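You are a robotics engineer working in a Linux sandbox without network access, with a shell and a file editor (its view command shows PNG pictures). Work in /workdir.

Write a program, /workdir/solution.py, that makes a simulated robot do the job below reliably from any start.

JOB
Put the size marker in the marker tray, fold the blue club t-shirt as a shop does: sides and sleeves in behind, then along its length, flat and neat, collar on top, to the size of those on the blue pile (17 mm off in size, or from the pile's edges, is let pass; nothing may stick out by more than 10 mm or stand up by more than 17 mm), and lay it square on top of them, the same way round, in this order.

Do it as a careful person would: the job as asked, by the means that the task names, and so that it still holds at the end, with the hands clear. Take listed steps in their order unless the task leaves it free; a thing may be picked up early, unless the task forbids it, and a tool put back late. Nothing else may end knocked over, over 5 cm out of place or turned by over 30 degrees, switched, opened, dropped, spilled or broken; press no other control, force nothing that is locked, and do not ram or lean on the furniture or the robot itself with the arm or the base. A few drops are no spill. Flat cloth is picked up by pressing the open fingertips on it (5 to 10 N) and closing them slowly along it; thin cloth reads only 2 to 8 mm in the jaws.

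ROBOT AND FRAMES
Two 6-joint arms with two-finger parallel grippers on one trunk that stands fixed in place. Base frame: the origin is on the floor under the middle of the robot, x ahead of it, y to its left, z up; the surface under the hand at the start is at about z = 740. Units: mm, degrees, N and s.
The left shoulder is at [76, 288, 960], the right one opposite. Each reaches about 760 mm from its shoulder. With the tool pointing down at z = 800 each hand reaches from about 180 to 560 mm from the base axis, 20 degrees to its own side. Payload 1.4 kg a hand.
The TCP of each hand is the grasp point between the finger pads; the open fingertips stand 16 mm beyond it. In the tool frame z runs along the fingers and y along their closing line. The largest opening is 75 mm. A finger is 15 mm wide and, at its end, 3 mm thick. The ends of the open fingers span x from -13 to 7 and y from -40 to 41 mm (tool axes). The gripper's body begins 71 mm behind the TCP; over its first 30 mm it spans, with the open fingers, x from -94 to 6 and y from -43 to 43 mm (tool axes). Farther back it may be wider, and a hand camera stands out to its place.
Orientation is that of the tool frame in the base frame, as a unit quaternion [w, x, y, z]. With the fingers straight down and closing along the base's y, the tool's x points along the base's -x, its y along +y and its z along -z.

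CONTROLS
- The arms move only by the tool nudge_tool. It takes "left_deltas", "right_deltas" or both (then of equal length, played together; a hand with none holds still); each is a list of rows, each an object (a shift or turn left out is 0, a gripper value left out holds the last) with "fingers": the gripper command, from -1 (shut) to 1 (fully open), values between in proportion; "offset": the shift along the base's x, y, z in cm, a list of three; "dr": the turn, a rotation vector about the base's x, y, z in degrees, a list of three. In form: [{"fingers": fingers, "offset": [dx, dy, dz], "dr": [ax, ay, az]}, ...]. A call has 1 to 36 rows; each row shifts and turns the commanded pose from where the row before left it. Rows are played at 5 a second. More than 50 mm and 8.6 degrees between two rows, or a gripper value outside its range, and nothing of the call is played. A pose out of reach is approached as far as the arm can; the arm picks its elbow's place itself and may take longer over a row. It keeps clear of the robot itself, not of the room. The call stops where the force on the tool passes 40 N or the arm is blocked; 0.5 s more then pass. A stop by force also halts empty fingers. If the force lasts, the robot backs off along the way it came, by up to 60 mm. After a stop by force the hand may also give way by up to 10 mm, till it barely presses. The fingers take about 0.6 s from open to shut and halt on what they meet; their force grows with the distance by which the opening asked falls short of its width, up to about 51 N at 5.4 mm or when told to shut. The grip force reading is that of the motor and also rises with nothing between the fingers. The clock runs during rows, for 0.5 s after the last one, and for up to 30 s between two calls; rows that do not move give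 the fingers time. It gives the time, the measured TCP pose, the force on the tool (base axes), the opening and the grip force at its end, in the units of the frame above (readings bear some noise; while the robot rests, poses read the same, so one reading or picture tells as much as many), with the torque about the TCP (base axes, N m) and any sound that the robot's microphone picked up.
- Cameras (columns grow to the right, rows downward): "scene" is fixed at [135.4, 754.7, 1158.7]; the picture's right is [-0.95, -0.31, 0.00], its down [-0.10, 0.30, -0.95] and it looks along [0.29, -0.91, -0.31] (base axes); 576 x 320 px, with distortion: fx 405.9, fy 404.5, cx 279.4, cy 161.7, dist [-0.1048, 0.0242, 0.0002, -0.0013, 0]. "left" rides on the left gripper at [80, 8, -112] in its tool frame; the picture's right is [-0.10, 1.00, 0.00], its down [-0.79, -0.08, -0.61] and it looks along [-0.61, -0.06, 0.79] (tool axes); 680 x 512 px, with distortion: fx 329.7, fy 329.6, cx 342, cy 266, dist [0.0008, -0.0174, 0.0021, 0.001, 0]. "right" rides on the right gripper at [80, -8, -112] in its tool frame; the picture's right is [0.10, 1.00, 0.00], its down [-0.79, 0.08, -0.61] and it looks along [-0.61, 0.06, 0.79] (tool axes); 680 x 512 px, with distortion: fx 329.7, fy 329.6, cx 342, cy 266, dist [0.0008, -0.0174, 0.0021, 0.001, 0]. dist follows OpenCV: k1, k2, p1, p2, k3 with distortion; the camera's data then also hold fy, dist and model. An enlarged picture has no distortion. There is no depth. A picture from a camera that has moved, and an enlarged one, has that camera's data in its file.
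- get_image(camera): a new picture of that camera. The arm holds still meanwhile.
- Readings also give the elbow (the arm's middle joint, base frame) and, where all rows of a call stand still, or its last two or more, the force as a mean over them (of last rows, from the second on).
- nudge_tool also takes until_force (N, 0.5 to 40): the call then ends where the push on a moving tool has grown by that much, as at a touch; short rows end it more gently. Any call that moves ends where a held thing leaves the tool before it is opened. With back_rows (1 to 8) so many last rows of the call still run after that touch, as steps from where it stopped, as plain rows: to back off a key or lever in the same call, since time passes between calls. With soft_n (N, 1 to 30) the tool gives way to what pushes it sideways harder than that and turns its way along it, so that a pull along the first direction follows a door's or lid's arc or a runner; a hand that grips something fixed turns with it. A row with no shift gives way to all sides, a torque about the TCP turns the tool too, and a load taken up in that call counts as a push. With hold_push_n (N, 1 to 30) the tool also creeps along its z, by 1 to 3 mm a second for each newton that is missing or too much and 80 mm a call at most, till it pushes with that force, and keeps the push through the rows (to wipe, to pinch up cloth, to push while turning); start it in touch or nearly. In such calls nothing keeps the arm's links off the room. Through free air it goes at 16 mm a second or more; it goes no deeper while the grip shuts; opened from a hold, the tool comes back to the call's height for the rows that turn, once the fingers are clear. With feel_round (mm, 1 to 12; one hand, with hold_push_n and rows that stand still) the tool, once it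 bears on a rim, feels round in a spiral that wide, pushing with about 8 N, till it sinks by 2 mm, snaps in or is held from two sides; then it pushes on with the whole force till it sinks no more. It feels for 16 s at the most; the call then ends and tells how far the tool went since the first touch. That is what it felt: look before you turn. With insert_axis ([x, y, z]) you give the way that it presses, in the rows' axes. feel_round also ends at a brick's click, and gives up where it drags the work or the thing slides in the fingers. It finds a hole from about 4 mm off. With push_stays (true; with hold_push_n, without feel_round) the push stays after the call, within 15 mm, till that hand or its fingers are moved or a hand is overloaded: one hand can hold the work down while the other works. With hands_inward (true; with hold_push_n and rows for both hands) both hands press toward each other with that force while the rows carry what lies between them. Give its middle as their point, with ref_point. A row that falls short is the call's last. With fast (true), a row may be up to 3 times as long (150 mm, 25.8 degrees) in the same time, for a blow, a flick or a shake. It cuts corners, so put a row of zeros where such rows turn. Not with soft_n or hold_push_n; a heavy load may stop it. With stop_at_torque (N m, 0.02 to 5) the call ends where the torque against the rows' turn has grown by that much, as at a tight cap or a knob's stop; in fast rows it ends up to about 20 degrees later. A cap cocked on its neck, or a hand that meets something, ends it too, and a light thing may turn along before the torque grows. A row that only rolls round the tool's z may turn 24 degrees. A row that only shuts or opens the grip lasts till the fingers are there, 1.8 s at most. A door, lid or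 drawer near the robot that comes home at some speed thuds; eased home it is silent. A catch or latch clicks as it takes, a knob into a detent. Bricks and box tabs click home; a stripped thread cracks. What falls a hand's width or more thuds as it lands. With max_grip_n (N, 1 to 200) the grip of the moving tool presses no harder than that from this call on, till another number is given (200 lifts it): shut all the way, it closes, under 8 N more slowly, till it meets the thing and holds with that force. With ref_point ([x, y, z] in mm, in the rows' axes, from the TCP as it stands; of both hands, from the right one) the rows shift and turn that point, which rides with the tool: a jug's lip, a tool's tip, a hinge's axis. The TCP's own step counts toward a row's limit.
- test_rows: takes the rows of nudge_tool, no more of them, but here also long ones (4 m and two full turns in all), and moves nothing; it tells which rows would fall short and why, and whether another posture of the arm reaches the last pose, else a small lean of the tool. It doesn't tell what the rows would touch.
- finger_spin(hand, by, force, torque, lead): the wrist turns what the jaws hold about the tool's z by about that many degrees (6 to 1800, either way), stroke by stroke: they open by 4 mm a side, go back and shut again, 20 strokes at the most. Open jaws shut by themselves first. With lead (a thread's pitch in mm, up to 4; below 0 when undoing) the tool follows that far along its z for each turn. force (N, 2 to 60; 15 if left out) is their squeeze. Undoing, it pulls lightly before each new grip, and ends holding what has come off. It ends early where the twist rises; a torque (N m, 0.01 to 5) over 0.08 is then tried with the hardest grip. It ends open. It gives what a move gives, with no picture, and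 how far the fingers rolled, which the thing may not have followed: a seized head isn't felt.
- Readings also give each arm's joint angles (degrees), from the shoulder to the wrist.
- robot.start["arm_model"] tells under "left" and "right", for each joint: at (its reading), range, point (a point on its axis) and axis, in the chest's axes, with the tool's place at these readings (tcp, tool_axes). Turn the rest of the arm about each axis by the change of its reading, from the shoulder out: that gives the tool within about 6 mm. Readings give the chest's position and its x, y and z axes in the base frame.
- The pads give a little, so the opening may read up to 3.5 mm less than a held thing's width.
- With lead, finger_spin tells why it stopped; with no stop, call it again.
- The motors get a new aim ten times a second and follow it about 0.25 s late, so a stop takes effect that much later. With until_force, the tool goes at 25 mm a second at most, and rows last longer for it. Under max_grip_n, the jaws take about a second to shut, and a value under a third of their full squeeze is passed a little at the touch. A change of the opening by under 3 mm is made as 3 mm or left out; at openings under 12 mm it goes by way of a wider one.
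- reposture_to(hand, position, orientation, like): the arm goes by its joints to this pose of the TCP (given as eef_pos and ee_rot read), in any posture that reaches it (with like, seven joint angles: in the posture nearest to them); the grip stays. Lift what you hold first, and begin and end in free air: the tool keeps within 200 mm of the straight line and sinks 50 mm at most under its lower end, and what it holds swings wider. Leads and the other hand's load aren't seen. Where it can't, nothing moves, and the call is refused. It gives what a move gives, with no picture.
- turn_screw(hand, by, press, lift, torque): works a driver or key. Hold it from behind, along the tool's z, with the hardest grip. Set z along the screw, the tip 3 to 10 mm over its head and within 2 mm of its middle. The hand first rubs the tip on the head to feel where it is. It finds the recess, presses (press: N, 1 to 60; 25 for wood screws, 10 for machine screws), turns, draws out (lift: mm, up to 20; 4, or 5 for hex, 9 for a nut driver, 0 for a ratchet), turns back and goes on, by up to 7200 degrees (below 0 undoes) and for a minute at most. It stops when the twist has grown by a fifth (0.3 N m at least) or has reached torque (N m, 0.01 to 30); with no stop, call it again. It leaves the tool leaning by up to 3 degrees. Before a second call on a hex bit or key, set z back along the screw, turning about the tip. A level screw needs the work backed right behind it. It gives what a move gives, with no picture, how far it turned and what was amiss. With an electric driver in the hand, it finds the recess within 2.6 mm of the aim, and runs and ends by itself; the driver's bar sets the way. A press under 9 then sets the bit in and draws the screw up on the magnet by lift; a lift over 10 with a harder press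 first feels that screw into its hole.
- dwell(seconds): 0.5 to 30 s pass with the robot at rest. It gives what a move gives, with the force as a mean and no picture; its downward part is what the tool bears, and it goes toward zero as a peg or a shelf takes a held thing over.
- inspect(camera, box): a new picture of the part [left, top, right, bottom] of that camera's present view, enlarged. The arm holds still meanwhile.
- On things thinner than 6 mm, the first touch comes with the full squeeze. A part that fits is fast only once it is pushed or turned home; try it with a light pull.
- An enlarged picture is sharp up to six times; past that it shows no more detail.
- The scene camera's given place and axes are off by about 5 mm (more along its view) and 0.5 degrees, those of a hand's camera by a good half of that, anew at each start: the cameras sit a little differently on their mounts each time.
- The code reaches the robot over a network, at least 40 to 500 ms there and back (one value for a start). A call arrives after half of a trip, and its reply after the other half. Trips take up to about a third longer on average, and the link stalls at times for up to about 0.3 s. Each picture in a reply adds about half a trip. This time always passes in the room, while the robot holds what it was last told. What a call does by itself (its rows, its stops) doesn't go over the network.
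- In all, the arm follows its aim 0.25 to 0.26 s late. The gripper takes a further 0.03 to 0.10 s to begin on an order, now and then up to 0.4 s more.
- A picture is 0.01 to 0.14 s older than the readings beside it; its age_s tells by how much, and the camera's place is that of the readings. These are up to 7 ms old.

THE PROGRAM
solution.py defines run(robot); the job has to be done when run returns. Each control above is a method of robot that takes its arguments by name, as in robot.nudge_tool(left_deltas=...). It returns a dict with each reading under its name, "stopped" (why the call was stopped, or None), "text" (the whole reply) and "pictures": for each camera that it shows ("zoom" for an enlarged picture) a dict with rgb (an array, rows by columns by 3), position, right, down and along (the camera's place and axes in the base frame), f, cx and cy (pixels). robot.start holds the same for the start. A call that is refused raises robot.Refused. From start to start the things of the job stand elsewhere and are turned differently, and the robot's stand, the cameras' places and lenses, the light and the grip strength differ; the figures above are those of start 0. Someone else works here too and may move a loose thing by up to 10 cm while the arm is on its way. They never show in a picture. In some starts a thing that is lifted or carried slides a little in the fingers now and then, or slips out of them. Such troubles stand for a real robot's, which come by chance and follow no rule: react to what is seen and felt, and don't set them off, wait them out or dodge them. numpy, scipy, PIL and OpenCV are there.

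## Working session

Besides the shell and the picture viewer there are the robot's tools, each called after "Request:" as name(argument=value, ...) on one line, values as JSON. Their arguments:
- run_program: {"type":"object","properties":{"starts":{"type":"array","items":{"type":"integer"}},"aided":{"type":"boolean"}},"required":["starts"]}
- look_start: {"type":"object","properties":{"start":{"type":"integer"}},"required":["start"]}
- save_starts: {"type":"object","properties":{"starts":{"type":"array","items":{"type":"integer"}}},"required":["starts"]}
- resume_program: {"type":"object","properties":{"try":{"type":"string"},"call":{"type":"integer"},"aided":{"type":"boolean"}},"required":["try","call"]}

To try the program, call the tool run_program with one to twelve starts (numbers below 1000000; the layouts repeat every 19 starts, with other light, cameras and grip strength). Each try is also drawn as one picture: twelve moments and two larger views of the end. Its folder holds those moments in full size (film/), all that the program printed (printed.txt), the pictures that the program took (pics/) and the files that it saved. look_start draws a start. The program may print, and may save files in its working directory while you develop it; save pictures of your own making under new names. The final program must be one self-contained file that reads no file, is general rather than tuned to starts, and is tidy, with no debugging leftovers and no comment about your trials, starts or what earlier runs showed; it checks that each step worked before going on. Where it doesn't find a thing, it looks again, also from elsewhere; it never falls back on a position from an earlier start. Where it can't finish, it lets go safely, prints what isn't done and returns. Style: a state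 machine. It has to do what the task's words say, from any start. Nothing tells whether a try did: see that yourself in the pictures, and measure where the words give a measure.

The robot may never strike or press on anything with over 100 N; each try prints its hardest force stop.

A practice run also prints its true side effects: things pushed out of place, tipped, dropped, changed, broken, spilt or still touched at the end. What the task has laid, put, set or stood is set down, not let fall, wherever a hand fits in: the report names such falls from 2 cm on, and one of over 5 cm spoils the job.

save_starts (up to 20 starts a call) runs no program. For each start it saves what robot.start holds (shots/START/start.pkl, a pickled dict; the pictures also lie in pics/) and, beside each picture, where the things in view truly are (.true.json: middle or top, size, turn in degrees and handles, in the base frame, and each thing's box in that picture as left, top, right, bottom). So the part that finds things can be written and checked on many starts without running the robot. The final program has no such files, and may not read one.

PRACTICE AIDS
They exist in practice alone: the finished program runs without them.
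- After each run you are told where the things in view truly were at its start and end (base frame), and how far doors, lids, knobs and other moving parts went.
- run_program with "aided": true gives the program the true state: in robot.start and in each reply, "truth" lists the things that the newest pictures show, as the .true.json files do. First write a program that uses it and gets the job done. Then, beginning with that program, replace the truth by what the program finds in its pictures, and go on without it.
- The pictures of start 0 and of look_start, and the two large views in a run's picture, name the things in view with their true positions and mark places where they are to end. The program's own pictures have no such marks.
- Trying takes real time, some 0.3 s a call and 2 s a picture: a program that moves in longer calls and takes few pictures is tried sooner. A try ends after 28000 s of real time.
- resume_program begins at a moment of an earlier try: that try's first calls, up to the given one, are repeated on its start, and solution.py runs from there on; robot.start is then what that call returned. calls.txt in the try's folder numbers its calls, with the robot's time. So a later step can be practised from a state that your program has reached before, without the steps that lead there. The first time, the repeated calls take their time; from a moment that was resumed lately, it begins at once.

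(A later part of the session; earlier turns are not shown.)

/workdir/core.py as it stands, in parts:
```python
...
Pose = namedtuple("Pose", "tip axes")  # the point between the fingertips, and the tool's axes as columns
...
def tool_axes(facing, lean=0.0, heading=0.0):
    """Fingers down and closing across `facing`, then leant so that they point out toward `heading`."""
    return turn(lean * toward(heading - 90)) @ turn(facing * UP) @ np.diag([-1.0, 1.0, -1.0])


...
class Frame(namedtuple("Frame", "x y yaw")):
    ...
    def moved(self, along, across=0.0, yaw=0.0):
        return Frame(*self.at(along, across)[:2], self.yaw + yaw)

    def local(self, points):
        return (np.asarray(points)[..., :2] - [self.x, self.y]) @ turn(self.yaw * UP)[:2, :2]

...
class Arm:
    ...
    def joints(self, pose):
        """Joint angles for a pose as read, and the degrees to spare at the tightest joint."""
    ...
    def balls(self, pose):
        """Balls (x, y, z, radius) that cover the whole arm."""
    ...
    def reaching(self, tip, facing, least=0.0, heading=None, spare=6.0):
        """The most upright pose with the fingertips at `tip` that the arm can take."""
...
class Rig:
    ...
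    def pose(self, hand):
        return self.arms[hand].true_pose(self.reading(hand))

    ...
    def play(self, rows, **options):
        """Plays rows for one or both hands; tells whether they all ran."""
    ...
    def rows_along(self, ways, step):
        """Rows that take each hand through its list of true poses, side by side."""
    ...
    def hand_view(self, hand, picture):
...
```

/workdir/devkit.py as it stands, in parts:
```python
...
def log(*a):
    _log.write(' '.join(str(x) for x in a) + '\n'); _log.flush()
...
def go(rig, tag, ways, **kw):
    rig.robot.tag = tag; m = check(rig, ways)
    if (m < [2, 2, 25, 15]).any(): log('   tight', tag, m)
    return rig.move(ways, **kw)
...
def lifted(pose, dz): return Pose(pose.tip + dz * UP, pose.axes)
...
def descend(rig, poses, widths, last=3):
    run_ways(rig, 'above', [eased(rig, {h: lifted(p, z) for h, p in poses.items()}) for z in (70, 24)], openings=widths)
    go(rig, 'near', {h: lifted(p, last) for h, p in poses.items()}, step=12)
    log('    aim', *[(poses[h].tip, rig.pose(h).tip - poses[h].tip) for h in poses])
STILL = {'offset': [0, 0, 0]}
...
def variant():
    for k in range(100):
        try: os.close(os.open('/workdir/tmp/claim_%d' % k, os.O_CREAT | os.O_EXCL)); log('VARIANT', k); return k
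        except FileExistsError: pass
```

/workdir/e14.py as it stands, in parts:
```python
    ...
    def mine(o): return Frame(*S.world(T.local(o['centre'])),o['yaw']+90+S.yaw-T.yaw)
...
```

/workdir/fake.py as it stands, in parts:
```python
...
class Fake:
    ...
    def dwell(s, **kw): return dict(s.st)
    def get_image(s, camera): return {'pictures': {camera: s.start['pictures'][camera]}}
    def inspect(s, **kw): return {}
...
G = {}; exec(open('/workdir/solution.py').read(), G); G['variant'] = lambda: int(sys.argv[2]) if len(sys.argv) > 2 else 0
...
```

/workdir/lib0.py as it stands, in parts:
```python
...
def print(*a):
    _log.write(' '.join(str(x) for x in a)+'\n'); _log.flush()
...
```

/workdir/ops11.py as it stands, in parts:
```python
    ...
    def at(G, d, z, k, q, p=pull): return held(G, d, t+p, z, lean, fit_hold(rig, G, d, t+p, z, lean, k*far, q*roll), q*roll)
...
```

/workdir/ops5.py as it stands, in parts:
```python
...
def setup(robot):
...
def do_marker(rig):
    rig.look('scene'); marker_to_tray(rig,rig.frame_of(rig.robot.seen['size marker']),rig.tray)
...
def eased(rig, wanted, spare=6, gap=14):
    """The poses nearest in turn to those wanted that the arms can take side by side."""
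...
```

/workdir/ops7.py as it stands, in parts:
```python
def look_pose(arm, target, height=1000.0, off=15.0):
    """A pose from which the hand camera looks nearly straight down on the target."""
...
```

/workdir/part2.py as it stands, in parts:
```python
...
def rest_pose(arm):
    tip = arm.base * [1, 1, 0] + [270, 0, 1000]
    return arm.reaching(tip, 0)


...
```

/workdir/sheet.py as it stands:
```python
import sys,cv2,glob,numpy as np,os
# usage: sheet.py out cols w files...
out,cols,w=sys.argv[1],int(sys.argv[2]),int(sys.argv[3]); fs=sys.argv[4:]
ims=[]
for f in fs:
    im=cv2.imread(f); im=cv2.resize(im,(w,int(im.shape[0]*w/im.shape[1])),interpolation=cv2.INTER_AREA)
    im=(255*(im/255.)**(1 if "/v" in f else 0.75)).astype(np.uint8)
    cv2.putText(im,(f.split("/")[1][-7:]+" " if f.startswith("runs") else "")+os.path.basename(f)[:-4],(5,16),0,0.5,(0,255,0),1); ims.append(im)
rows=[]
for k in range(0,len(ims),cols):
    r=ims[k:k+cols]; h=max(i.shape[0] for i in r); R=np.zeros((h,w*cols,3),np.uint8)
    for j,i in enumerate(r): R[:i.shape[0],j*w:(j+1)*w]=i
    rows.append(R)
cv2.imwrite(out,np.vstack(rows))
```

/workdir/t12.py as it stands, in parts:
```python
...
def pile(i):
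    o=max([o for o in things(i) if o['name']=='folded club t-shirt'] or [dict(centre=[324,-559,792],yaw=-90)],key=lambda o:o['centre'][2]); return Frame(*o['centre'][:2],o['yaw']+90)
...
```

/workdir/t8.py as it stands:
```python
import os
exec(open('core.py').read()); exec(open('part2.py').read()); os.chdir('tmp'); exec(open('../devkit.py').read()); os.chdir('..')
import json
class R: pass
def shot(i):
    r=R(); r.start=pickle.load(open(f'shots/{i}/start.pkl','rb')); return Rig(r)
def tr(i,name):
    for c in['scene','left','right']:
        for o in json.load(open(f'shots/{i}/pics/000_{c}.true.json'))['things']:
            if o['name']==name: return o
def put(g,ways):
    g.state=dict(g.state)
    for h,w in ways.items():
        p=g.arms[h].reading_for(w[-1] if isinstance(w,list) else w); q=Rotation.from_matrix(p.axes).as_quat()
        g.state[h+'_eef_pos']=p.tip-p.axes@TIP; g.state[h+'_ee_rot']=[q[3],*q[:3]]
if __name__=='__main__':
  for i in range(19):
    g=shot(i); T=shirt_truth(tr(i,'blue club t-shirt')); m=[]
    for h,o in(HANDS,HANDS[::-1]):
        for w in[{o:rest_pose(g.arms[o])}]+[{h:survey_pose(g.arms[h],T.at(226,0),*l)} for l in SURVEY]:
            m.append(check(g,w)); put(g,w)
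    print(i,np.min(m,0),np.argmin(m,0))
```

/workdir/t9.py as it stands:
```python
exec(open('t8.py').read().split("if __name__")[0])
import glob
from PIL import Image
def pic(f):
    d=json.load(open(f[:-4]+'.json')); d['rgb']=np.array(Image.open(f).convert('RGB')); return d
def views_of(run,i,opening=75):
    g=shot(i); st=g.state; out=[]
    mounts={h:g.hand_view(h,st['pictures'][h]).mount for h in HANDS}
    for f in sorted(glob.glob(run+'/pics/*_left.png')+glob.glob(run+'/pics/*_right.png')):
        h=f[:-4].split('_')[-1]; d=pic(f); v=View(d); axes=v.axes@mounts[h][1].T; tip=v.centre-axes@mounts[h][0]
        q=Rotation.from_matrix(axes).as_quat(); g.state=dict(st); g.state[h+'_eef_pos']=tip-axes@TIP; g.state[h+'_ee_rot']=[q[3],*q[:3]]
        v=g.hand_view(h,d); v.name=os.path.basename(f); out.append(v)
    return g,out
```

```bash
cd /workdir
cat > e25.py <<'E'
def piles(rig, tag):
    r = rig.robot.r.get_image(camera='scene'); P = sorted([o for o in r['truth'] if o['name'] == 'folded club t-shirt'], key=lambda o: -o['centre'][2])
    if len(P) < 3:
        r = rig.robot.r.get_image(camera='right'); P2 = sorted([o for o in r['truth'] if o['name'] == 'folded club t-shirt'], key=lambda o: -o['centre'][2])
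        if len(P2) > len(P): P = P2
    log('PILE', tag, *[(np.round(np.r_[rig.pile.local(rig.mine(o['centre'])), o['centre'][2], o['yaw']+90+rig.dyaw-rig.pile.yaw]).astype(int).tolist()) for o in P])
    return [rig.frame_of(o) for o in P]
def shot_of(rig, name, F, z, height, off=8):
    go(rig, 'look', {'right': eased(rig, {'right': look_pose(rig.arms['right'], F.at(0, 0, z), height, off)})['right']}, openings={'right': 75})
    p = rig.robot.get_image(camera='right')['pictures']['right']; v = rig.hand_view('right', p)
    pickle.dump(dict(picture=p, state={k: x for k, x in rig.state.items() if k.startswith('right')}, errors=rig.arms['right'].errors, pile=tuple(rig.pile), wall=rig.wall, tray=tuple(rig.tray), marker=tuple(rig.frame_of(rig.robot.seen['size marker']))), open(name+'.pkl', 'wb'))
def run(robot):
    V = variant(); rig = setup(robot); A = rig.arms['right']; pile = rig.pile
    log('KIND', V % 2, 'wall', round(pile.y-rig.wall))
    go(rig, 'park', {'left': rest_pose(rig.arms['left'])})
    shot_of(rig, 'm1', pile.moved(-20), 822, 960, 12); shot_of(rig, 't1', rig.tray, 750, 920, 20)
    do_marker(rig); shot_of(rig, 't2', rig.tray, 750, 920, 20)
    shot_of(rig, 'p1', pile.moved(-30), 802, 1020, 12); piles(rig, 'start')
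    if V % 3 == 0:
        for lean in (0, 20):
            P = Pose(np.array([330, rig.wall+175+lean*2, 900.]), tool_axes(90, lean, 90)); go(rig, 'wall', {'right': P})
            go(rig, 'touch', {'right': Pose(P.tip-[0, 90, 0], P.axes)}, step=5, until_force=6); q = rig.pose('right'); B = A.balls(q)
            log('TOUCH', lean, 'tip to wall', q.tip[1]-rig.wall, 'ball gap', (B[:, 1]-B[:, 3]).min()-rig.wall); go(rig, 'back', {'right': P})
    # press-drag
    def on(F, z): return {'right': A.reaching(F.at(0, 0, z), 0, heading=0)}
    descend(rig, on(pile, 805), {'right': 60}, last=1); rows = rig.rows_along({'right': [on(pile._replace(y=pile.y+20), 805)['right']]}, 6); rig.robot.tag = 'drag'
    rig.play({'right': [STILL]*8+rows['right']+[STILL]*2}, hold_push_n=(4, 15)[V % 2], insert_axis=[0, 0, -1])
    go(rig, 'up', {'right': lifted(rig.pose('right'), 60)}); P = piles(rig, 'dragged')
    # shut fingers in the gap
    low = min(F.y for F in P); y = max(low-94-12, rig.wall+22); lean = np.interp(y-rig.wall, [20, 55], [18, 0])
    def gap(y, z, lean=lean): return Pose(np.array([pile.x, y, z]), tool_axes(0, lean, -90))
    B = A.balls(gap(y, 748)); log('gap', y-rig.wall, lean, (B[:, 1]-B[:, 3]).min()-rig.wall)
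    go(rig, 'gap', {'right': [gap(y+20, 900), gap(y, 830)]}, openings={'right': 0}); go(rig, 'down', {'right': gap(y, 748)}, step=10, until_force=8); piles(rig, 'down')
    go(rig, 'push', {'right': [gap(y+25, 748, lean/2), gap(y+55, 748, -10)]}, step=6); P = piles(rig, 'pushed')
    go(rig, 'up', {'right': [gap(y+45, 760, -5), gap(y+45, 900, 0)]})
    shot_of(rig, 'p2', P[0].moved(-30), 802, 1020, 12)
    # back with the flat of the open fingers
    def flat(t, z, G=pile): return Pose(G.at(0, t, z), tool_axes(G.yaw+90, 0, G.yaw+90))
    t0 = max(pile.local(F.at(0, 0))[1] for F in P)+94+28
    go(rig, 'side', {'right': [flat(t0, 900), flat(t0, 800)]}, openings={'right': 75}); go(rig, 'down', {'right': flat(t0, 750)}, step=12, until_force=8)
    go(rig, 'pushback', {'right': flat(94+9, 750)}, step=6); piles(rig, 'back')
    go(rig, 'up', {'right': [flat(115, 755), flat(115, 900)]}); shot_of(rig, 'p3', pile.moved(-30), 802, 1020, 12)
E
./mk.sh ops2.py ops3.py ops4.py ops5.py ops6.py ops7.py ops9.py ops10.py ops11.py e25.py; sed -i "s/def get_image(s, camera): return {'pictures': {camera: s.start\['pictures'\]\[camera\]}}/def get_image(s, camera): return {'pictures': {camera: s.start['pictures'][camera]}, 'truth': s.start['truth']}/" fake.py; python3 fake.py 8,14,5,6; grep "tight\|FAULT\|^gap\|===\|TOUCH\|eased" tmp/dry/log.txt; rm -f tmp/claim_* tmp/dry/log.txt
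```

```text
=== layout 8
   tight wall [  7.1  -6.  521.5 177. ]
   tight touch [  7.1 -17.2 528.  184.5]
TOUCH 0 tip to wall 85.0300612590064 ball gap -16.983288067465764
   tight back [  7.1 -15.2 527.2 178.6]
   tight wall [  7.1 -11.  527.4 167.3]
   tight touch [  7.1 -21.2 528.9 172.9]
TOUCH 20 tip to wall 124.99442497228574 ball gap -15.834642689959082
   tight back [  7.1 -19.4 528.2 167.3]
gap 32.000000000000114 11.82857142857137 4.683018897494662
=== layout 14
   tight carry [  7.1   1.7 514.3 145.2]
TOUCH 0 tip to wall 85.00810969436668 ball gap -16.995226612651777
   tight touch [  7.1  -2.  511.8 160.8]
TOUCH 20 tip to wall 124.99233713199834 ball gap -15.836641226408801
   tight back [  7.1   1.1 508.  160.8]
gap 44.00000000000006 5.65714285714283 5.7967630634339
=== layout 5
TOUCH 0 tip to wall 85.00109161536324 ball gap -16.999325529322164
TOUCH 20 tip to wall 124.99302270490165 ball gap -15.836707408488792
gap 46.999999999999886 4.114285714285774 6.103279494975823
=== layout 6
TOUCH 0 tip to wall 85.00109161536324 ball gap -16.999325529322164
TOUCH 20 tip to wall 124.99302270490159 ball gap -15.836707408488905
gap 47.0 4.114285714285716 6.103279494975823
```

```bash
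cd /workdir && sed -i 's/if V % 3 == 0:/if V % 3 == 0 and rig.L != 8:/' e25.py && ./mk.sh ops2.py ops3.py ops4.py ops5.py ops6.py ops7.py ops9.py ops10.py ops11.py e25.py
```

```text
(no output)
```

Request:
run_program(starts=[8,14,5,6,0,1,10,11,15,2], aided=true)

```text
start 8: the program ran to its end; ended at 121 s after 66 calls; force stops 1, the hardest at 40 N; side effects: none; picture: runs/030_start8/film.png
truly, at the start (base frame, mm): size marker middle [279.0, -558.0, 812.0], turned -90.0 degrees; tray top [555.0, -525.0, 744.0], turned -90.0 degrees; blue club t-shirt middle [437.0, -112.0, 742.0], its own corners (two of the hem, then the upper outer ends) [[184.0, 19.0, 742.0], [232.0, -310.0, 742.0], [587.0, -345.0, 743.0], [514.0, 154.0, 743.0]], the middle of its top edge [638.0, -83.0, 742.0], 100% lying open; folded club t-shirt middle [324.0, -559.0, 792.0], turned -90.0 degrees; folded club t-shirt middle [332.0, -554.0, 771.0], turned -89.0 degrees; folded club t-shirt middle [324.0, -562.0, 750.0], turned -92.0 degrees
truly, at the end (base frame, mm): size marker middle [247.0, -519.0, 812.0], turned -89.0 degrees; tray top [557.0, -526.0, 744.0], turned -90.0 degrees; blue club t-shirt middle [437.0, -112.0, 742.0], its own corners (two of the hem, then the upper outer ends) [[184.0, 19.0, 742.0], [232.0, -310.0, 742.0], [587.0, -345.0, 743.0], [514.0, 154.0, 743.0]], the middle of its top edge [638.0, -83.0, 742.0], 100% lying open; folded club t-shirt middle [323.0, -560.0, 792.0], turned -91.0 degrees; folded club t-shirt middle [330.0, -557.0, 771.0], turned -90.0 degrees; folded club t-shirt middle [323.0, -564.0, 750.0], turned -92.0 degrees; marker tray middle [557.0, -526.0, 748.0], turned -90.0 degrees

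start 14: the program ran to its end; ended at 81 s after 46 calls; force stops 0; side effects: none; picture: runs/030_start14/film.png
truly, at the start (base frame, mm): size marker middle [348.0, -388.0, 812.0], turned -96.0 degrees; tray top [605.0, -375.0, 744.0], turned -90.0 degrees; blue club t-shirt middle [530.0, 53.0, 742.0], its own corners (two of the hem, then the upper outer ends) [[273.0, 177.0, 742.0], [331.0, -151.0, 742.0], [686.0, -176.0, 743.0], [600.0, 321.0, 743.0]], the middle of its top edge [730.0, 88.0, 742.0], 100% lying open; folded club t-shirt middle [393.0, -393.0, 792.0], turned -96.0 degrees; folded club t-shirt middle [399.0, -393.0, 771.0], turned -95.0 degrees; folded club t-shirt middle [393.0, -400.0, 750.0], turned -97.0 degrees; marker tray middle [605.0, -375.0, 748.0], turned -90.0 degrees
truly, at the end (base frame, mm): size marker middle [606.0, -375.0, 754.0], turned 1.0 degrees; tray top [605.0, -375.0, 744.0], turned -90.0 degrees; blue club t-shirt middle [530.0, 53.0, 742.0], its own corners (two of the hem, then the upper outer ends) [[273.0, 177.0, 742.0], [331.0, -151.0, 742.0], [686.0, -176.0, 743.0], [600.0, 321.0, 743.0]], the middle of its top edge [730.0, 88.0, 742.0], 100% lying open; folded club t-shirt middle [367.0, -384.0, 792.0], turned -99.0 degrees; folded club t-shirt middle [386.0, -393.0, 771.0], turned -97.0 degrees; folded club t-shirt middle [383.0, -392.0, 750.0], turned -98.0 degrees; marker tray middle [605.0, -375.0, 748.0], turned -90.0 degrees

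start 5: the program ran to its end; ended at 115 s after 72 calls; force stops 0; side effects: none; picture: runs/030_start5/film.png
truly, at the start (base frame, mm): size marker middle [255.0, -299.0, 812.0], turned -87.0 degrees; tray top [505.0, -275.0, 744.0], turned -90.0 degrees; blue club t-shirt middle [429.0, 168.0, 742.0], its own corners (two of the hem, then the upper outer ends) [[202.0, 340.0, 742.0], [194.0, 7.0, 742.0], [538.0, -87.0, 743.0], [550.0, 417.0, 743.0]], the middle of its top edge [632.0, 163.0, 742.0], 100% lying open; folded club t-shirt middle [300.0, -297.0, 792.0], turned -87.0 degrees; folded club t-shirt middle [307.0, -289.0, 771.0], turned -86.0 degrees; folded club t-shirt middle [302.0, -297.0, 750.0], turned -88.0 degrees; marker tray middle [505.0, -275.0, 748.0], turned -90.0 degrees
truly, at the end (base frame, mm): size marker middle [508.0, -275.0, 754.0], turned 0.0 degrees; tray top [505.0, -275.0, 744.0], turned -90.0 degrees; blue club t-shirt middle [429.0, 168.0, 742.0], its own corners (two of the hem, then the upper outer ends) [[202.0, 340.0, 742.0], [194.0, 7.0, 742.0], [538.0, -87.0, 743.0], [550.0, 417.0, 743.0]], the middle of its top edge [632.0, 163.0, 742.0], 100% lying open; folded club t-shirt middle [295.0, -290.0, 792.0], turned -91.0 degrees; folded club t-shirt middle [304.0, -290.0, 771.0], turned -88.0 degrees; folded club t-shirt middle [299.0, -289.0, 750.0], turned -90.0 degrees; marker tray middle [505.0, -275.0, 748.0], turned -90.0 degrees

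start 6: the program ran to its end; ended at 104 s after 66 calls; force stops 0; side effects: none; picture: runs/030_start6/film.png
truly, at the start (base frame, mm): size marker middle [256.0, -283.0, 812.0], turned -97.0 degrees; tray top [505.0, -275.0, 744.0], turned -90.0 degrees; blue club t-shirt middle [464.0, 171.0, 742.0], its own corners (two of the hem, then the upper outer ends) [[187.0, 241.0, 742.0], [309.0, -69.0, 742.0], [663.0, -22.0, 743.0], [478.0, 448.0, 743.0]], the middle of its top edge [653.0, 245.0, 742.0], 100% lying open; folded club t-shirt middle [301.0, -289.0, 792.0], turned -97.0 degrees; folded club t-shirt middle [307.0, -290.0, 771.0], turned -96.0 degrees; folded club t-shirt middle [301.0, -297.0, 750.0], turned -98.0 degrees; marker tray middle [505.0, -275.0, 748.0], turned -90.0 degrees
truly, at the end (base frame, mm): size marker middle [507.0, -273.0, 754.0], turned -179.0 degrees; tray top [505.0, -275.0, 744.0], turned -90.0 degrees; blue club t-shirt middle [464.0, 171.0, 742.0], its own corners (two of the hem, then the upper outer ends) [[187.0, 241.0, 742.0], [309.0, -69.0, 742.0], [663.0, -22.0, 743.0], [478.0, 448.0, 743.0]], the middle of its top edge [653.0, 245.0, 742.0], 100% lying open; folded club t-shirt middle [279.0, -277.0, 792.0], turned -99.0 degrees; folded club t-shirt middle [295.0, -287.0, 771.0], turned -99.0 degrees; folded club t-shirt middle [292.0, -286.0, 750.0], turned -99.0 degrees; marker tray middle [505.0, -275.0, 748.0], turned -90.0 degrees

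start 0: the program ran to its end; ended at 64 s after 40 calls; force stops 0; side effects: none; picture: runs/030_start0/film.png
truly, at the start (base frame, mm): size marker middle [284.0, -279.0, 812.0], turned -88.0 degrees; tray top [555.0, -275.0, 744.0], turned -90.0 degrees; blue club t-shirt middle [505.0, 131.0, 742.0], its own corners (two of the hem, then the upper outer ends) [[273.0, 297.0, 742.0], [274.0, -36.0, 742.0], [621.0, -121.0, 743.0], [619.0, 384.0, 743.0]], the middle of its top edge [708.0, 132.0, 742.0], 100% lying open; folded club t-shirt middle [330.0, -278.0, 792.0], turned -88.0 degrees; folded club t-shirt middle [337.0, -271.0, 771.0], turned -87.0 degrees; folded club t-shirt middle [331.0, -279.0, 750.0], turned -90.0 degrees; marker tray middle [555.0, -275.0, 748.0], turned -90.0 degrees
truly, at the end (base frame, mm): size marker middle [558.0, -273.0, 754.0], turned -180.0 degrees; tray top [555.0, -275.0, 744.0], turned -90.0 degrees; blue club t-shirt middle [505.0, 131.0, 742.0], its own corners (two of the hem, then the upper outer ends) [[273.0, 297.0, 742.0], [274.0, -36.0, 742.0], [621.0, -121.0, 743.0], [619.0, 384.0, 743.0]], the middle of its top edge [708.0, 132.0, 742.0], 100% lying open; folded club t-shirt middle [320.0, -270.0, 792.0], turned -92.0 degrees; folded club t-shirt middle [327.0, -272.0, 771.0], turned -90.0 degrees; folded club t-shirt middle [323.0, -271.0, 750.0], turned -91.0 degrees; marker tray middle [555.0, -275.0, 748.0], turned -90.0 degrees

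start 1: the program ran to its end; ended at 105 s after 66 calls; force stops 0; side effects: none; picture: runs/030_start1/film.png
truly, at the start (base frame, mm): size marker middle [302.0, -280.0, 812.0], turned -77.0 degrees; tray top [555.0, -275.0, 744.0], turned -90.0 degrees; blue club t-shirt middle [430.0, 162.0, 742.0], its own corners (two of the hem, then the upper outer ends) [[184.0, 307.0, 742.0], [215.0, -25.0, 742.0], [568.0, -78.0, 743.0], [521.0, 424.0, 743.0]], the middle of its top edge [632.0, 181.0, 742.0], 100% lying open; folded club t-shirt middle [347.0, -270.0, 792.0], turned -76.0 degrees; folded club t-shirt middle [352.0, -261.0, 771.0], turned -75.0 degrees; folded club t-shirt middle [348.0, -266.0, 750.0], turned -78.0 degrees; marker tray middle [555.0, -275.0, 748.0], turned -90.0 degrees
truly, at the end (base frame, mm): size marker middle [559.0, -277.0, 754.0], turned 1.0 degrees; tray top [555.0, -275.0, 744.0], turned -90.0 degrees; blue club t-shirt middle [430.0, 162.0, 742.0], its own corners (two of the hem, then the upper outer ends) [[184.0, 307.0, 742.0], [215.0, -25.0, 742.0], [568.0, -78.0, 743.0], [521.0, 424.0, 743.0]], the middle of its top edge [632.0, 181.0, 742.0], 100% lying open; folded club t-shirt middle [356.0, -260.0, 792.0], turned -79.0 degrees; folded club t-shirt middle [362.0, -256.0, 771.0], turned -77.0 degrees; folded club t-shirt middle [358.0, -255.0, 750.0], turned -79.0 degrees; marker tray middle [555.0, -275.0, 748.0], turned -90.0 degrees

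start 10: the program ran to its end; ended at 110 s after 66 calls; force stops 0; side effects: none; picture: runs/030_start10/film.png
truly, at the start (base frame, mm): size marker middle [303.0, -291.0, 812.0], turned -96.0 degrees; tray top [555.0, -325.0, 744.0], turned -90.0 degrees; blue club t-shirt middle [466.0, 71.0, 742.0], its own corners (two of the hem, then the upper outer ends) [[220.0, 215.0, 742.0], [252.0, -116.0, 742.0], [604.0, -169.0, 743.0], [556.0, 334.0, 743.0]], the middle of its top edge [668.0, 91.0, 742.0], 100% lying open; folded club t-shirt middle [348.0, -297.0, 792.0], turned -96.0 degrees; folded club t-shirt middle [354.0, -296.0, 771.0], turned -95.0 degrees; folded club t-shirt middle [347.0, -304.0, 750.0], turned -98.0 degrees; marker tray middle [555.0, -325.0, 748.0], turned -90.0 degrees
truly, at the end (base frame, mm): size marker middle [558.0, -329.0, 754.0], turned -180.0 degrees; tray top [555.0, -325.0, 744.0], turned -90.0 degrees; blue club t-shirt middle [466.0, 71.0, 742.0], its own corners (two of the hem, then the upper outer ends) [[220.0, 215.0, 742.0], [252.0, -116.0, 742.0], [604.0, -169.0, 743.0], [556.0, 334.0, 743.0]], the middle of its top edge [668.0, 91.0, 742.0], 100% lying open; folded club t-shirt middle [319.0, -288.0, 792.0], turned -99.0 degrees; folded club t-shirt middle [338.0, -298.0, 771.0], turned -98.0 degrees; folded club t-shirt middle [335.0, -297.0, 750.0], turned -99.0 degrees; marker tray middle [555.0, -325.0, 748.0], turned -90.0 degrees

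start 11: the program ran to its end; ended at 96 s after 66 calls; force stops 0; side effects: none; picture: runs/030_start11/film.png
truly, at the start (base frame, mm): size marker middle [300.0, -309.0, 812.0], turned -80.0 degrees; tray top [555.0, -325.0, 744.0], turned -90.0 degrees; blue club t-shirt middle [479.0, 115.0, 742.0], its own corners (two of the hem, then the upper outer ends) [[204.0, 192.0, 742.0], [319.0, -121.0, 742.0], [673.0, -83.0, 743.0], [500.0, 391.0, 743.0]], the middle of its top edge [669.0, 185.0, 742.0], 100% lying open; folded club t-shirt middle [345.0, -302.0, 792.0], turned -80.0 degrees; folded club t-shirt middle [351.0, -291.0, 771.0], turned -79.0 degrees; folded club t-shirt middle [347.0, -298.0, 750.0], turned -82.0 degrees; marker tray middle [555.0, -325.0, 748.0], turned -90.0 degrees
truly, at the end (base frame, mm): size marker middle [558.0, -324.0, 754.0], turned 0.0 degrees; tray top [555.0, -325.0, 744.0], turned -90.0 degrees; blue club t-shirt middle [479.0, 115.0, 742.0], its own corners (two of the hem, then the upper outer ends) [[204.0, 192.0, 742.0], [319.0, -121.0, 742.0], [673.0, -83.0, 743.0], [500.0, 391.0, 743.0]], the middle of its top edge [669.0, 185.0, 742.0], 100% lying open; folded club t-shirt middle [348.0, -294.0, 792.0], turned -84.0 degrees; folded club t-shirt middle [353.0, -290.0, 771.0], turned -81.0 degrees; folded club t-shirt middle [349.0, -289.0, 750.0], turned -83.0 degrees; marker tray middle [555.0, -325.0, 748.0], turned -90.0 degrees

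start 15: the program ran to its end; ended at 91 s after 46 calls; force stops 0; side effects: none; picture: runs/030_start15/film.png
truly, at the start (base frame, mm): size marker middle [282.0, -316.0, 812.0], turned -88.0 degrees; tray top [555.0, -325.0, 744.0], turned -90.0 degrees; blue club t-shirt middle [506.0, 99.0, 742.0], its own corners (two of the hem, then the upper outer ends) [[246.0, 216.0, 742.0], [313.0, -110.0, 742.0], [669.0, -125.0, 743.0], [568.0, 369.0, 743.0]], the middle of its top edge [705.0, 140.0, 742.0], 100% lying open; folded club t-shirt middle [327.0, -315.0, 792.0], turned -88.0 degrees; folded club t-shirt middle [335.0, -307.0, 771.0], turned -86.0 degrees; folded club t-shirt middle [329.0, -316.0, 750.0], turned -89.0 degrees; marker tray middle [555.0, -325.0, 748.0], turned -90.0 degrees
truly, at the end (base frame, mm): size marker middle [555.0, -326.0, 754.0], turned 0.0 degrees; tray top [555.0, -325.0, 744.0], turned -90.0 degrees; blue club t-shirt middle [506.0, 99.0, 742.0], its own corners (two of the hem, then the upper outer ends) [[246.0, 216.0, 742.0], [313.0, -110.0, 742.0], [669.0, -125.0, 743.0], [568.0, 369.0, 743.0]], the middle of its top edge [705.0, 140.0, 742.0], 100% lying open; folded club t-shirt middle [315.0, -307.0, 792.0], turned -91.0 degrees; folded club t-shirt middle [326.0, -308.0, 771.0], turned -90.0 degrees; folded club t-shirt middle [322.0, -307.0, 750.0], turned -91.0 degrees; marker tray middle [555.0, -325.0, 748.0], turned -90.0 degrees

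start 2: the program ran to its end; ended at 75 s after 46 calls; force stops 0; side effects: none; picture: runs/030_start2/film.png
truly, at the start (base frame, mm): size marker middle [253.0, -257.0, 812.0], turned -92.0 degrees; tray top [505.0, -275.0, 744.0], turned -90.0 degrees; blue club t-shirt middle [412.0, 132.0, 742.0], its own corners (two of the hem, then the upper outer ends) [[180.0, 298.0, 742.0], [181.0, -35.0, 742.0], [528.0, -120.0, 743.0], [526.0, 385.0, 743.0]], the middle of its top edge [615.0, 133.0, 742.0], 100% lying open; folded club t-shirt middle [299.0, -260.0, 792.0], turned -92.0 degrees; folded club t-shirt middle [304.0, -256.0, 771.0], turned -91.0 degrees; folded club t-shirt middle [298.0, -264.0, 750.0], turned -94.0 degrees; marker tray middle [505.0, -275.0, 748.0], turned -90.0 degrees
truly, at the end (base frame, mm): size marker middle [507.0, -274.0, 754.0], turned -180.0 degrees; tray top [505.0, -275.0, 744.0], turned -90.0 degrees; blue club t-shirt middle [412.0, 132.0, 742.0], its own corners (two of the hem, then the upper outer ends) [[180.0, 298.0, 742.0], [181.0, -35.0, 742.0], [528.0, -120.0, 743.0], [526.0, 385.0, 743.0]], the middle of its top edge [615.0, 133.0, 742.0], 100% lying open; folded club t-shirt middle [276.0, -252.0, 792.0], turned -95.0 degrees; folded club t-shirt middle [289.0, -257.0, 771.0], turned -94.0 degrees; folded club t-shirt middle [287.0, -256.0, 750.0], turned -95.0 degrees; marker tray middle [505.0, -275.0, 748.0], turned -90.0 degrees
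```

```bash
cd /workdir; for s in 8 14 5 6 0 1 10 11 15 2; do echo "== $s" $(grep KIND runs/030_start$s/log.txt); grep "^PILE\|^TOUCH\|^gap\|stopped" runs/030_start$s/log.txt | cut -c1-170; done; grep -A12 "\[look\]" runs/030_start8/log.txt | grep -v truth | sed -n 1,16p | cut -c1-200
```

```text
== 8 KIND 1 wall 141
14 [] t=26.1 rt=2 stopped in row 9 (left hand): the arm was blocked (forearm on somethin | l [339.8 210.3 986.2] F[ 0 -5  0] w74.9 g0.0
27 [park] t=48.7 rt=1 stopped in row 3 (left hand): the arm was blocked (forearm on somethin | l [338.8 211.5 986. ] F[ 0 -6  0] w74.9 g0.1
33 [park] t=56.8 rt=1 stopped in row 3 (left hand): the arm was blocked (forearm on somethin | l [338.4 211.3 986.1] F[ 0 -6 -1] w74.9 g0.0
PILE start [0, 0, 792, 0] [8, 5, 771, 1] [0, -3, 750, -2]
PILE dragged [0, 0, 792, 0] [8, 5, 771, 1] [0, -3, 750, -2]
gap 32.02492020914519 11.815755321011043 4.685199971463248
49 [gap] t=91.6 rt=1 stopped in row 5 (right hand): the force on the tool passed its limit  | r [ 315.9 -651.8  874.6] F[-1  1 -2] w0.0 g0.0
50 [down] t=95.1 rt=2 stopped in row 7 (right hand): the arm was blocked (forearm on somethi | r [ 321.1 -657.5  830.1] F[-1  2 -1] w0.0 g0.0
PILE down [0, 0, 792, 0] [8, 5, 771, 1] [0, -3, 750, -2]
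51 [push] t=98.1 rt=1 stopped in row 8 (right hand): the arm was blocked (forearm on somethi | r [ 322.7 -652.1  802.5] F[-1  2  0] w0.0 g0.1
PILE pushed [0, 0, 792, 0] [8, 5, 771, 1] [0, -3, 750, -2]
52 [up] t=99.9 rt=1 stopped in row 3 (right hand): the arm was blocked (forearm on somethi | r [ 322.1 -645.   801.9] F[ 3 -1  0] w0.0 g0.0
PILE back [-1, -1, 792, -1] [6, 2, 771, 0] [-1, -5, 750, -2]
== 14 KIND 1 wall 156
PILE start [0, 0, 792, 0] [6, 1, 771, 1] [1, -7, 750, -1]
20 [touch] t=34.5 rt=2 stopped in row 18 (right hand): the force on the tool changed by as mu | r [ 328.1 -452.6  898.4] F[2 0 1] w74.7 g0.0
TOUCH 0 tip to wall 102.42894505615493 ball gap 0.43065994402843444
23 [touch] t=41.0 rt=2 stopped in row 17 (right hand): the force on the tool changed by as mu | r [ 330.5 -408.3  900.4] F[0 0 0] w74.7 g0.0
TOUCH 20 tip to wall 146.7538239992491 ball gap 3.5437292898490114
PILE dragged [0, 2, 792, 0] [6, 3, 771, 1] [1, -6, 750, -1]
gap 44.36141630386442 5.471271615155445 5.832951750106417
30 [down] t=58.3 rt=4 stopped in row 10 (right hand): the force on the tool changed by as mu | r [ 403.1 -517.8  754.3] F[ 2 -1  2] w0.0 g40.3
PILE down [0, 2, 790, 0] [6, 3, 771, 2] [1, -6, 750, -1]
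PILE pushed [-16, 51, 792, 4] [0, 38, 771, 3] [-5, 32, 750, 0]
PILE back [-27, 6, 792, -3] [-7, -1, 771, -1] [-10, 0, 750, -3]
== 5 KIND 0 wall 153
PILE start [1, 0, 792, 0] [8, 8, 771, 1] [3, 0, 750, -1]
46 [touch] t=70.8 rt=2 stopped in row 18 (right hand): the force on the tool changed by as mu | r [ 326.7 -352.2  898.7] F[2 1 2] w74.4 g0.0
TOUCH 0 tip to wall 102.91516303681777 ball gap 1.5857251626340485
49 [touch] t=77.0 rt=2 stopped in row 17 (right hand): the force on the tool changed by as mu | r [ 329.7 -307.2  902.8] F[0 1 2] w74.4 g0.0
TOUCH 20 tip to wall 147.86159518999528 ball gap 3.7526878208105927
PILE dragged [0, 1, 792, 0] [8, 9, 771, 1] [3, 0, 750, -1]
gap 47.22835153990866 3.996847779475548 6.127206638344262
PILE down [0, 1, 792, 0] [8, 9, 771, 1] [3, 0, 750, -1]
PILE pushed [2, 54, 792, 1] [10, 48, 771, 2] [4, 41, 750, -1]
PILE back [-5, 7, 792, -4] [4, 8, 771, -1] [-1, 8, 750, -3]
== 6 KIND 1 wall 161
PILE start [0, 0, 792, 0] [6, 0, 771, 1] [1, -8, 750, -1]
PILE dragged [0, 3, 792, 0] [6, 2, 771, 1] [0, -6, 750, -1]
gap 49.24284723030132 2.960821424416464 6.342227188028801
50 [down] t=82.5 rt=3 stopped in row 9 (right hand): the force on the tool changed by as muc | r [ 309.  -404.8  753. ] F[ 2 -1 -2] w0.0 g42.5
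PILE down [0, 3, 792, 0] [6, 2, 771, 1] [0, -6, 750, -1]
PILE pushed [-18, 47, 792, 8] [-1, 38, 771, 3] [-6, 32, 750, 1]
PILE back [-23, 10, 792, -3] [-6, 2, 771, -2] [-9, 3, 750, -3]
== 0 KIND 1 wall 172
PILE start [1, 0, 792, 0] [8, 7, 771, 1] [2, -1, 750, -2]
PILE dragged [1, 3, 792, 0] [8, 9, 771, 1] [2, 1, 750, -2]
gap 67.00165179853843 0.0 19.001651798538433
PILE down [1, 3, 792, 0] [8, 9, 771, 1] [2, 1, 750, -2]
PILE pushed [-1, 50, 792, 2] [6, 47, 771, 2] [1, 39, 750, 0]
PILE back [-10, 8, 792, -4] [-3, 6, 771, -2] [-7, 7, 750, -3]
== 1 KIND 0 wall 180
PILE start [1, 0, 792, -1] [8, 8, 771, 1] [3, 3, 750, -2]
PILE dragged [1, 6, 792, -1] [8, 11, 771, 1] [3, 7, 750, -2]
gap 79.87890615054516 0.0 31.878906150545163
PILE down [2, 7, 791, -1] [8, 11, 771, 1] [3, 7, 750, -2]
PILE pushed [15, 60, 792, -1] [20, 56, 771, 0] [16, 53, 750, -2]
PILE back [11, 8, 792, -3] [18, 10, 771, -1] [14, 12, 750, -3]
== 10 KIND 0 wall 203
PILE start [0, 0, 792, 0] [6, 2, 771, 1] [0, -7, 750, -2]
PILE dragged [-1, 4, 792, 0] [5, 5, 771, 1] [-1, -4, 750, -2]
gap 92.91935791565459 0.0 44.91935791565459
PILE down [-1, 4, 792, 0] [5, 5, 771, 1] [-1, -4, 750, -2]
PILE pushed [-16, 43, 792, 7] [0, 34, 771, 4] [-5, 27, 750, 1]
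PILE back [-30, 6, 792, -3] [-10, -2, 771, -2] [-13, -1, 750, -3]
== 11 KIND 0 wall 198
PILE start [0, 0, 792, 0] [8, 10, 771, 1] [3, 4, 750, -2]
PILE dragged [1, 6, 792, 0] [8, 13, 771, 1] [3, 6, 750, -1]
gap 97.89893994539915 0.0 49.89893994539915
PILE down [1, 6, 792, 0] [8, 13, 771, 1] [3, 7, 750, -1]
PILE pushed [10, 60, 792, -1] [15, 57, 771, 2] [10, 52, 750, -1]
PILE back [4, 7, 792, -4] [10, 10, 771, -1] [6, 12, 750, -3]
== 15 KIND 0 wall 185
PILE start [0, 0, 792, 0] [8, 8, 771, 2] [2, -1, 750, -1]
20 [touch] t=40.1 rt=3 stopped in row 18 (right hand): the force on the tool changed by as mu | r [ 329.9 -400.3  899.1] F[0 0 1] w74.5 g0.2
TOUCH 0 tip to wall 102.76678713765284 ball gap 1.1010169916374934
23 [touch] t=47.1 rt=2 stopped in row 17 (right hand): the force on the tool changed by as mu | r [ 328.9 -356.9  901.8] F[0 1 0] w74.5 g0.1
TOUCH 20 tip to wall 146.1293175550664 ball gap 2.652465321692489
PILE dragged [-1, 5, 792, 1] [7, 10, 771, 2] [2, 1, 750, -1]
gap 80.00070971821907 0.0 32.00070971821907
PILE down [-1, 5, 792, 1] [7, 10, 771, 2] [2, 1, 750, -1]
PILE pushed [-3, 49, 792, 2] [7, 46, 771, 3] [2, 39, 750, 0]
PILE back [-12, 8, 792, -3] [-1, 7, 771, -2] [-5, 8, 750, -3]
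== 2 KIND 1 wall 190
PILE start [-1, 0, 792, 0] [5, 4, 771, 1] [-1, -4, 750, -2]
20 [touch] t=31.3 rt=2 stopped in row 18 (right hand): the force on the tool changed by as mu | r [ 328.4 -347.7  898.6] F[2 2 2] w74.5 g0.1
TOUCH 0 tip to wall 104.02060578285767 ball gap 2.128744205836597
23 [touch] t=37.5 rt=2 stopped in row 16 (right hand): the force on the tool changed by as mu | r [ 331.  -303.5  902. ] F[0 0 1] w74.5 g0.1
TOUCH 20 tip to wall 148.25495511300147 ball gap 5.054986575099463
PILE dragged [-1, 3, 792, 0] [5, 6, 771, 1] [-1, -2, 750, -2]
gap 82.07381073818743 0.0 34.07381073818743
PILE down [-1, 3, 792, 0] [5, 6, 771, 1] [-1, -2, 750, -2]
PILE pushed [-13, 47, 792, 5] [1, 41, 771, 3] [-6, 34, 750, 0]
PILE back [-23, 7, 792, -3] [-10, 3, 771, -2] [-12, 4, 750, -3]
28 [look] t=52.0 rt=2  | r [ 307.6 -568.6  960.9] F[-3  1 -2] w75.1 g0.0
     ! the left forearm leant on something, up to 16 N
     ! hardest press of base, trunk or arm so far: 46 N
30 [look] t=54.4 rt=1  | r [ 452.7 -504.2  920.8] F[-3  3  0] w75.1 g0.2
     ! the left forearm leant on something, up to 16 N
     ! hardest press of base, trunk or arm so far: 46 N
33 [park] t=56.8 rt=1 stopped in row 3 (left hand): the arm was blocked (forearm on somethin | l [338.4 211.3 986.1] F[ 0 -6 -1] w74.9 g0.0
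     ! the left forearm leant on something, up to 46 N
     ! hardest press of base, trunk or arm so far: 46 N
34 [above] t=59.9 rt=2  | r [ 270.8 -555.5  834.2] F[0 0 0] w61.9 g0.1
     ! the left forearm leant on something, up to 17 N
     ! hardest press of base, trunk or arm so far: 46 N
35 [near] t=61.3 rt=1  | r [ 273.8 -567.9  807.6] F[0 1 2] w61.9 g0.0
     ! the left forearm leant on something, up to 15 N
     ! hardest press of base, trunk or arm so far: 46 N
    aim (array([ 273.9, -562.4,  808. ]), array([-0. , -5.5, -0.4]))
```

```bash
cd /workdir && for s in 14 5 0 1 15; do grep "\[drag\]" -B2 runs/030_start$s/log.txt | grep -v truth | cut -c1-150; done; sed -n 1,22p runs/030_start8/log.txt | grep -v truth | cut -c1-200; ls runs/030_start8/film
```

```text
26 [near] t=47.2 rt=1  | r [ 398.7 -401.5  804.2] F[0 1 2] w59.7 g0.2
    aim (array([ 396.9, -398.6,  805. ]), array([ 1.8, -2.9, -0.8]))
27 [drag] t=50.7 rt=5  | r [ 402.3 -396.2  796.6] F[ 4 -8 16] w58.9 g0.0
52 [near] t=82.9 rt=0  | r [ 287.6 -301.5  806. ] F[-1 -1  1] w59.6 g0.1
    aim (array([ 286.7, -301.8,  805. ]), array([0.9, 0.3, 1. ]))
53 [drag] t=86.4 rt=4  | r [ 290.3 -289.1  800.2] F[-1 -2  4] w59.2 g0.0
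20 [near] t=30.8 rt=1  | r [ 343.4 -277.4  804.8] F[-1  0  1] w59.6 g0.1
    aim (array([ 340.5, -278.6,  805. ]), array([ 2.9,  1.2, -0.2]))
21 [drag] t=34.3 rt=5  | r [ 344.7 -273.9  797.7] F[ 2 -8 17] w58.7 g0.0
46 [near] t=70.5 rt=1  | r [ 353.  -274.   805.6] F[0 0 2] w59.5 g0.1
    aim (array([ 349.3, -273.1,  805. ]), array([ 3.8, -0.9,  0.6]))
47 [drag] t=74.0 rt=4  | r [ 352.  -258.4  799.1] F[ 0 -3  4] w59.3 g0.1
26 [near] t=53.8 rt=1  | r [ 321.4 -319.3  806.8] F[-1  0  1] w59.5 g0.1
    aim (array([ 320., -318.,  805.]), array([ 1.4, -1.2,  1.8]))
27 [drag] t=57.5 rt=5  | r [ 323.5 -306.4  798. ] F[ 2 -4  6] w59.1 g0.0
VARIANT 7
1 [] t=2.1 rt=1  | r [ 327.2 -303.  1000. ] F[-2  0 -1] w75.1 g0.1
2 [] t=4.8 rt=1  | l [389.3  10.5 995.3] F[ 2 -4  1] w75.1 g0.0
survey left 0.84 [ 427.5 -116.1    8.2]
4 [] t=8.9 rt=2  | l [412.7  25.1 887.5] F[1 0 1] w75.1 g0.1
survey left 1.0 [ 430.1 -121.     8.1]
6 [] t=12.5 rt=2  | l [282.1 -52.8 869.9] F[ 1 -1  0] w75.1 g0.1
survey left 0.96 [ 429.2 -120.8    7.9]
8 [] t=16.4 rt=2  | l [351.4 -33.4 876.7] F[-3  5  0] w75.1 g0.1
survey left 1.0 [ 428.3 -120.2    7.9]
10 [] t=19.4 rt=1  | l [388.5  50.8 871.8] F[ 5 -2  0] w75.1 g0.0
survey left 0.86 [ 427.8 -118.9    7.9]
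12 [] t=22.7 rt=2  | l [352.2 -35.1 933. ] F[-3  2 -1] w75.1 g0.1
survey left 0.89 [ 427.6 -119.3    7.8]
14 [] t=26.1 rt=2 stopped in row 9 (left hand): the arm was blocked (forearm on somethin | l [339.8 210.3 986.2] F[ 0 -5  0] w74.9 g0.0
     ! the left forearm leant on something, up to 43 N
     ! hardest press of base, trunk or arm so far: 42 N
15 [] t=28.2 rt=1  | r [ 378.2 -205.   996.8] F[-1 -1  0] w75.1 g0.0
     ! the left forearm leant on something, up to 11 N
     ! hardest press of base, trunk or arm so far: 42 N
survey right 1.0 [ 428.5 -118.7    8.1]
00_0s.png
01_9s.png
02_23s.png
03_36s.png
04_49s.png
05_55s.png
06_76s.png
07_88s.png
08_95s.png
09_98s.png
10_113s.png
11_121s.png
```

View /workdir/runs/030_start8/film.png

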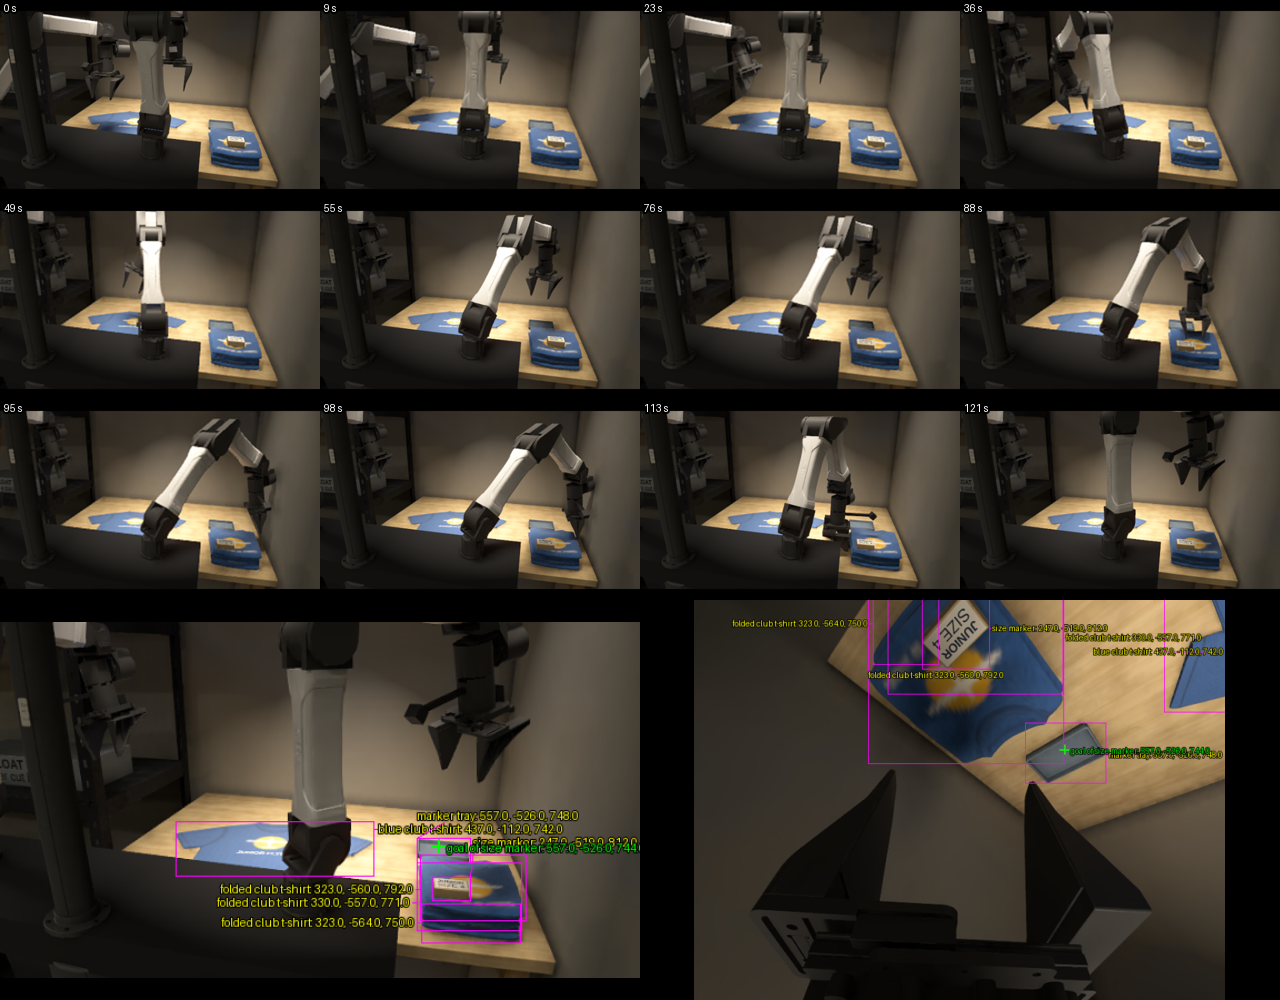

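```bash
cd /workdir && ls runs/030_start8/pics/*left.png; python3 sheet.py tmp/a.png 3 620 runs/030_start8/pics/00[0-9]_left.png runs/030_start8/pics/01*_left.png | head -1; python3 sheet.py tmp/b.png 3 620 shots/8/pics/000_scene.png shots/14/pics/000_scene.png shots/17/pics/000_scene.png shots/0/pics/000_scene.png shots/4/pics/000_scene.png runs/030_start8/film/04_49s.png; cat > t21.py <<'E'
exec(open('t9.py').read())
g=shot(8); A=g.arms['left']; P=A.reaching(np.array([339.8,210.3,986.2]),0); print(A.joints(P)); print(np.round(A.balls(P)[7:24]))
for i in (8,14,17,0,4): p=shot(i).state['pictures']['scene']; print(i,np.round(p['position']),np.round(p['along'],2))
E
python3 t21.py
```

```text
runs/030_start8/pics/000_left.png
runs/030_start8/pics/004_left.png
runs/030_start8/pics/007_left.png
runs/030_start8/pics/009_left.png
runs/030_start8/pics/012_left.png
runs/030_start8/pics/014_left.png
runs/030_start8/pics/017_left.png
(array([-15.5,  11.8,  93.8,  80. ,  89.9, -15.5]), np.float64(7.990227157136957))
[[ 131.  280. 1218.   50.]
 [ 139.  278. 1278.   50.]
 [ 139.  278. 1278.   38.]
 [ 178.  267. 1272.   38.]
 [ 217.  256. 1266.   38.]
 [ 256.  245. 1261.   38.]
 [ 295.  235. 1255.   38.]
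 [ 334.  224. 1249.   38.]
 [ 373.  213. 1244.   38.]
 [ 373.  213. 1244.   42.]
 [ 376.  212. 1170.   42.]
 [ 332.  224. 1168.   42.]
 [ 308.  231. 1167.   42.]
 [ 376.  212. 1170.   34.]
 [ 377.  212. 1135.   34.]
 [ 378.  212. 1100.   34.]
 [ 254.  212. 1111.   20.]]
8 [-485. -428. 1204.] [ 0.9  0.2 -0.3]
14 [ 627.  683. 1078.] [-0.3 -0.9 -0.2]
17 [ 664.  680. 1107.] [-0.4 -0.9 -0.3]
0 [ 135.  755. 1159.] [ 0.3 -0.9 -0.3]
4 [ 304.  686. 1188.] [ 0.  -0.9 -0.4]
```

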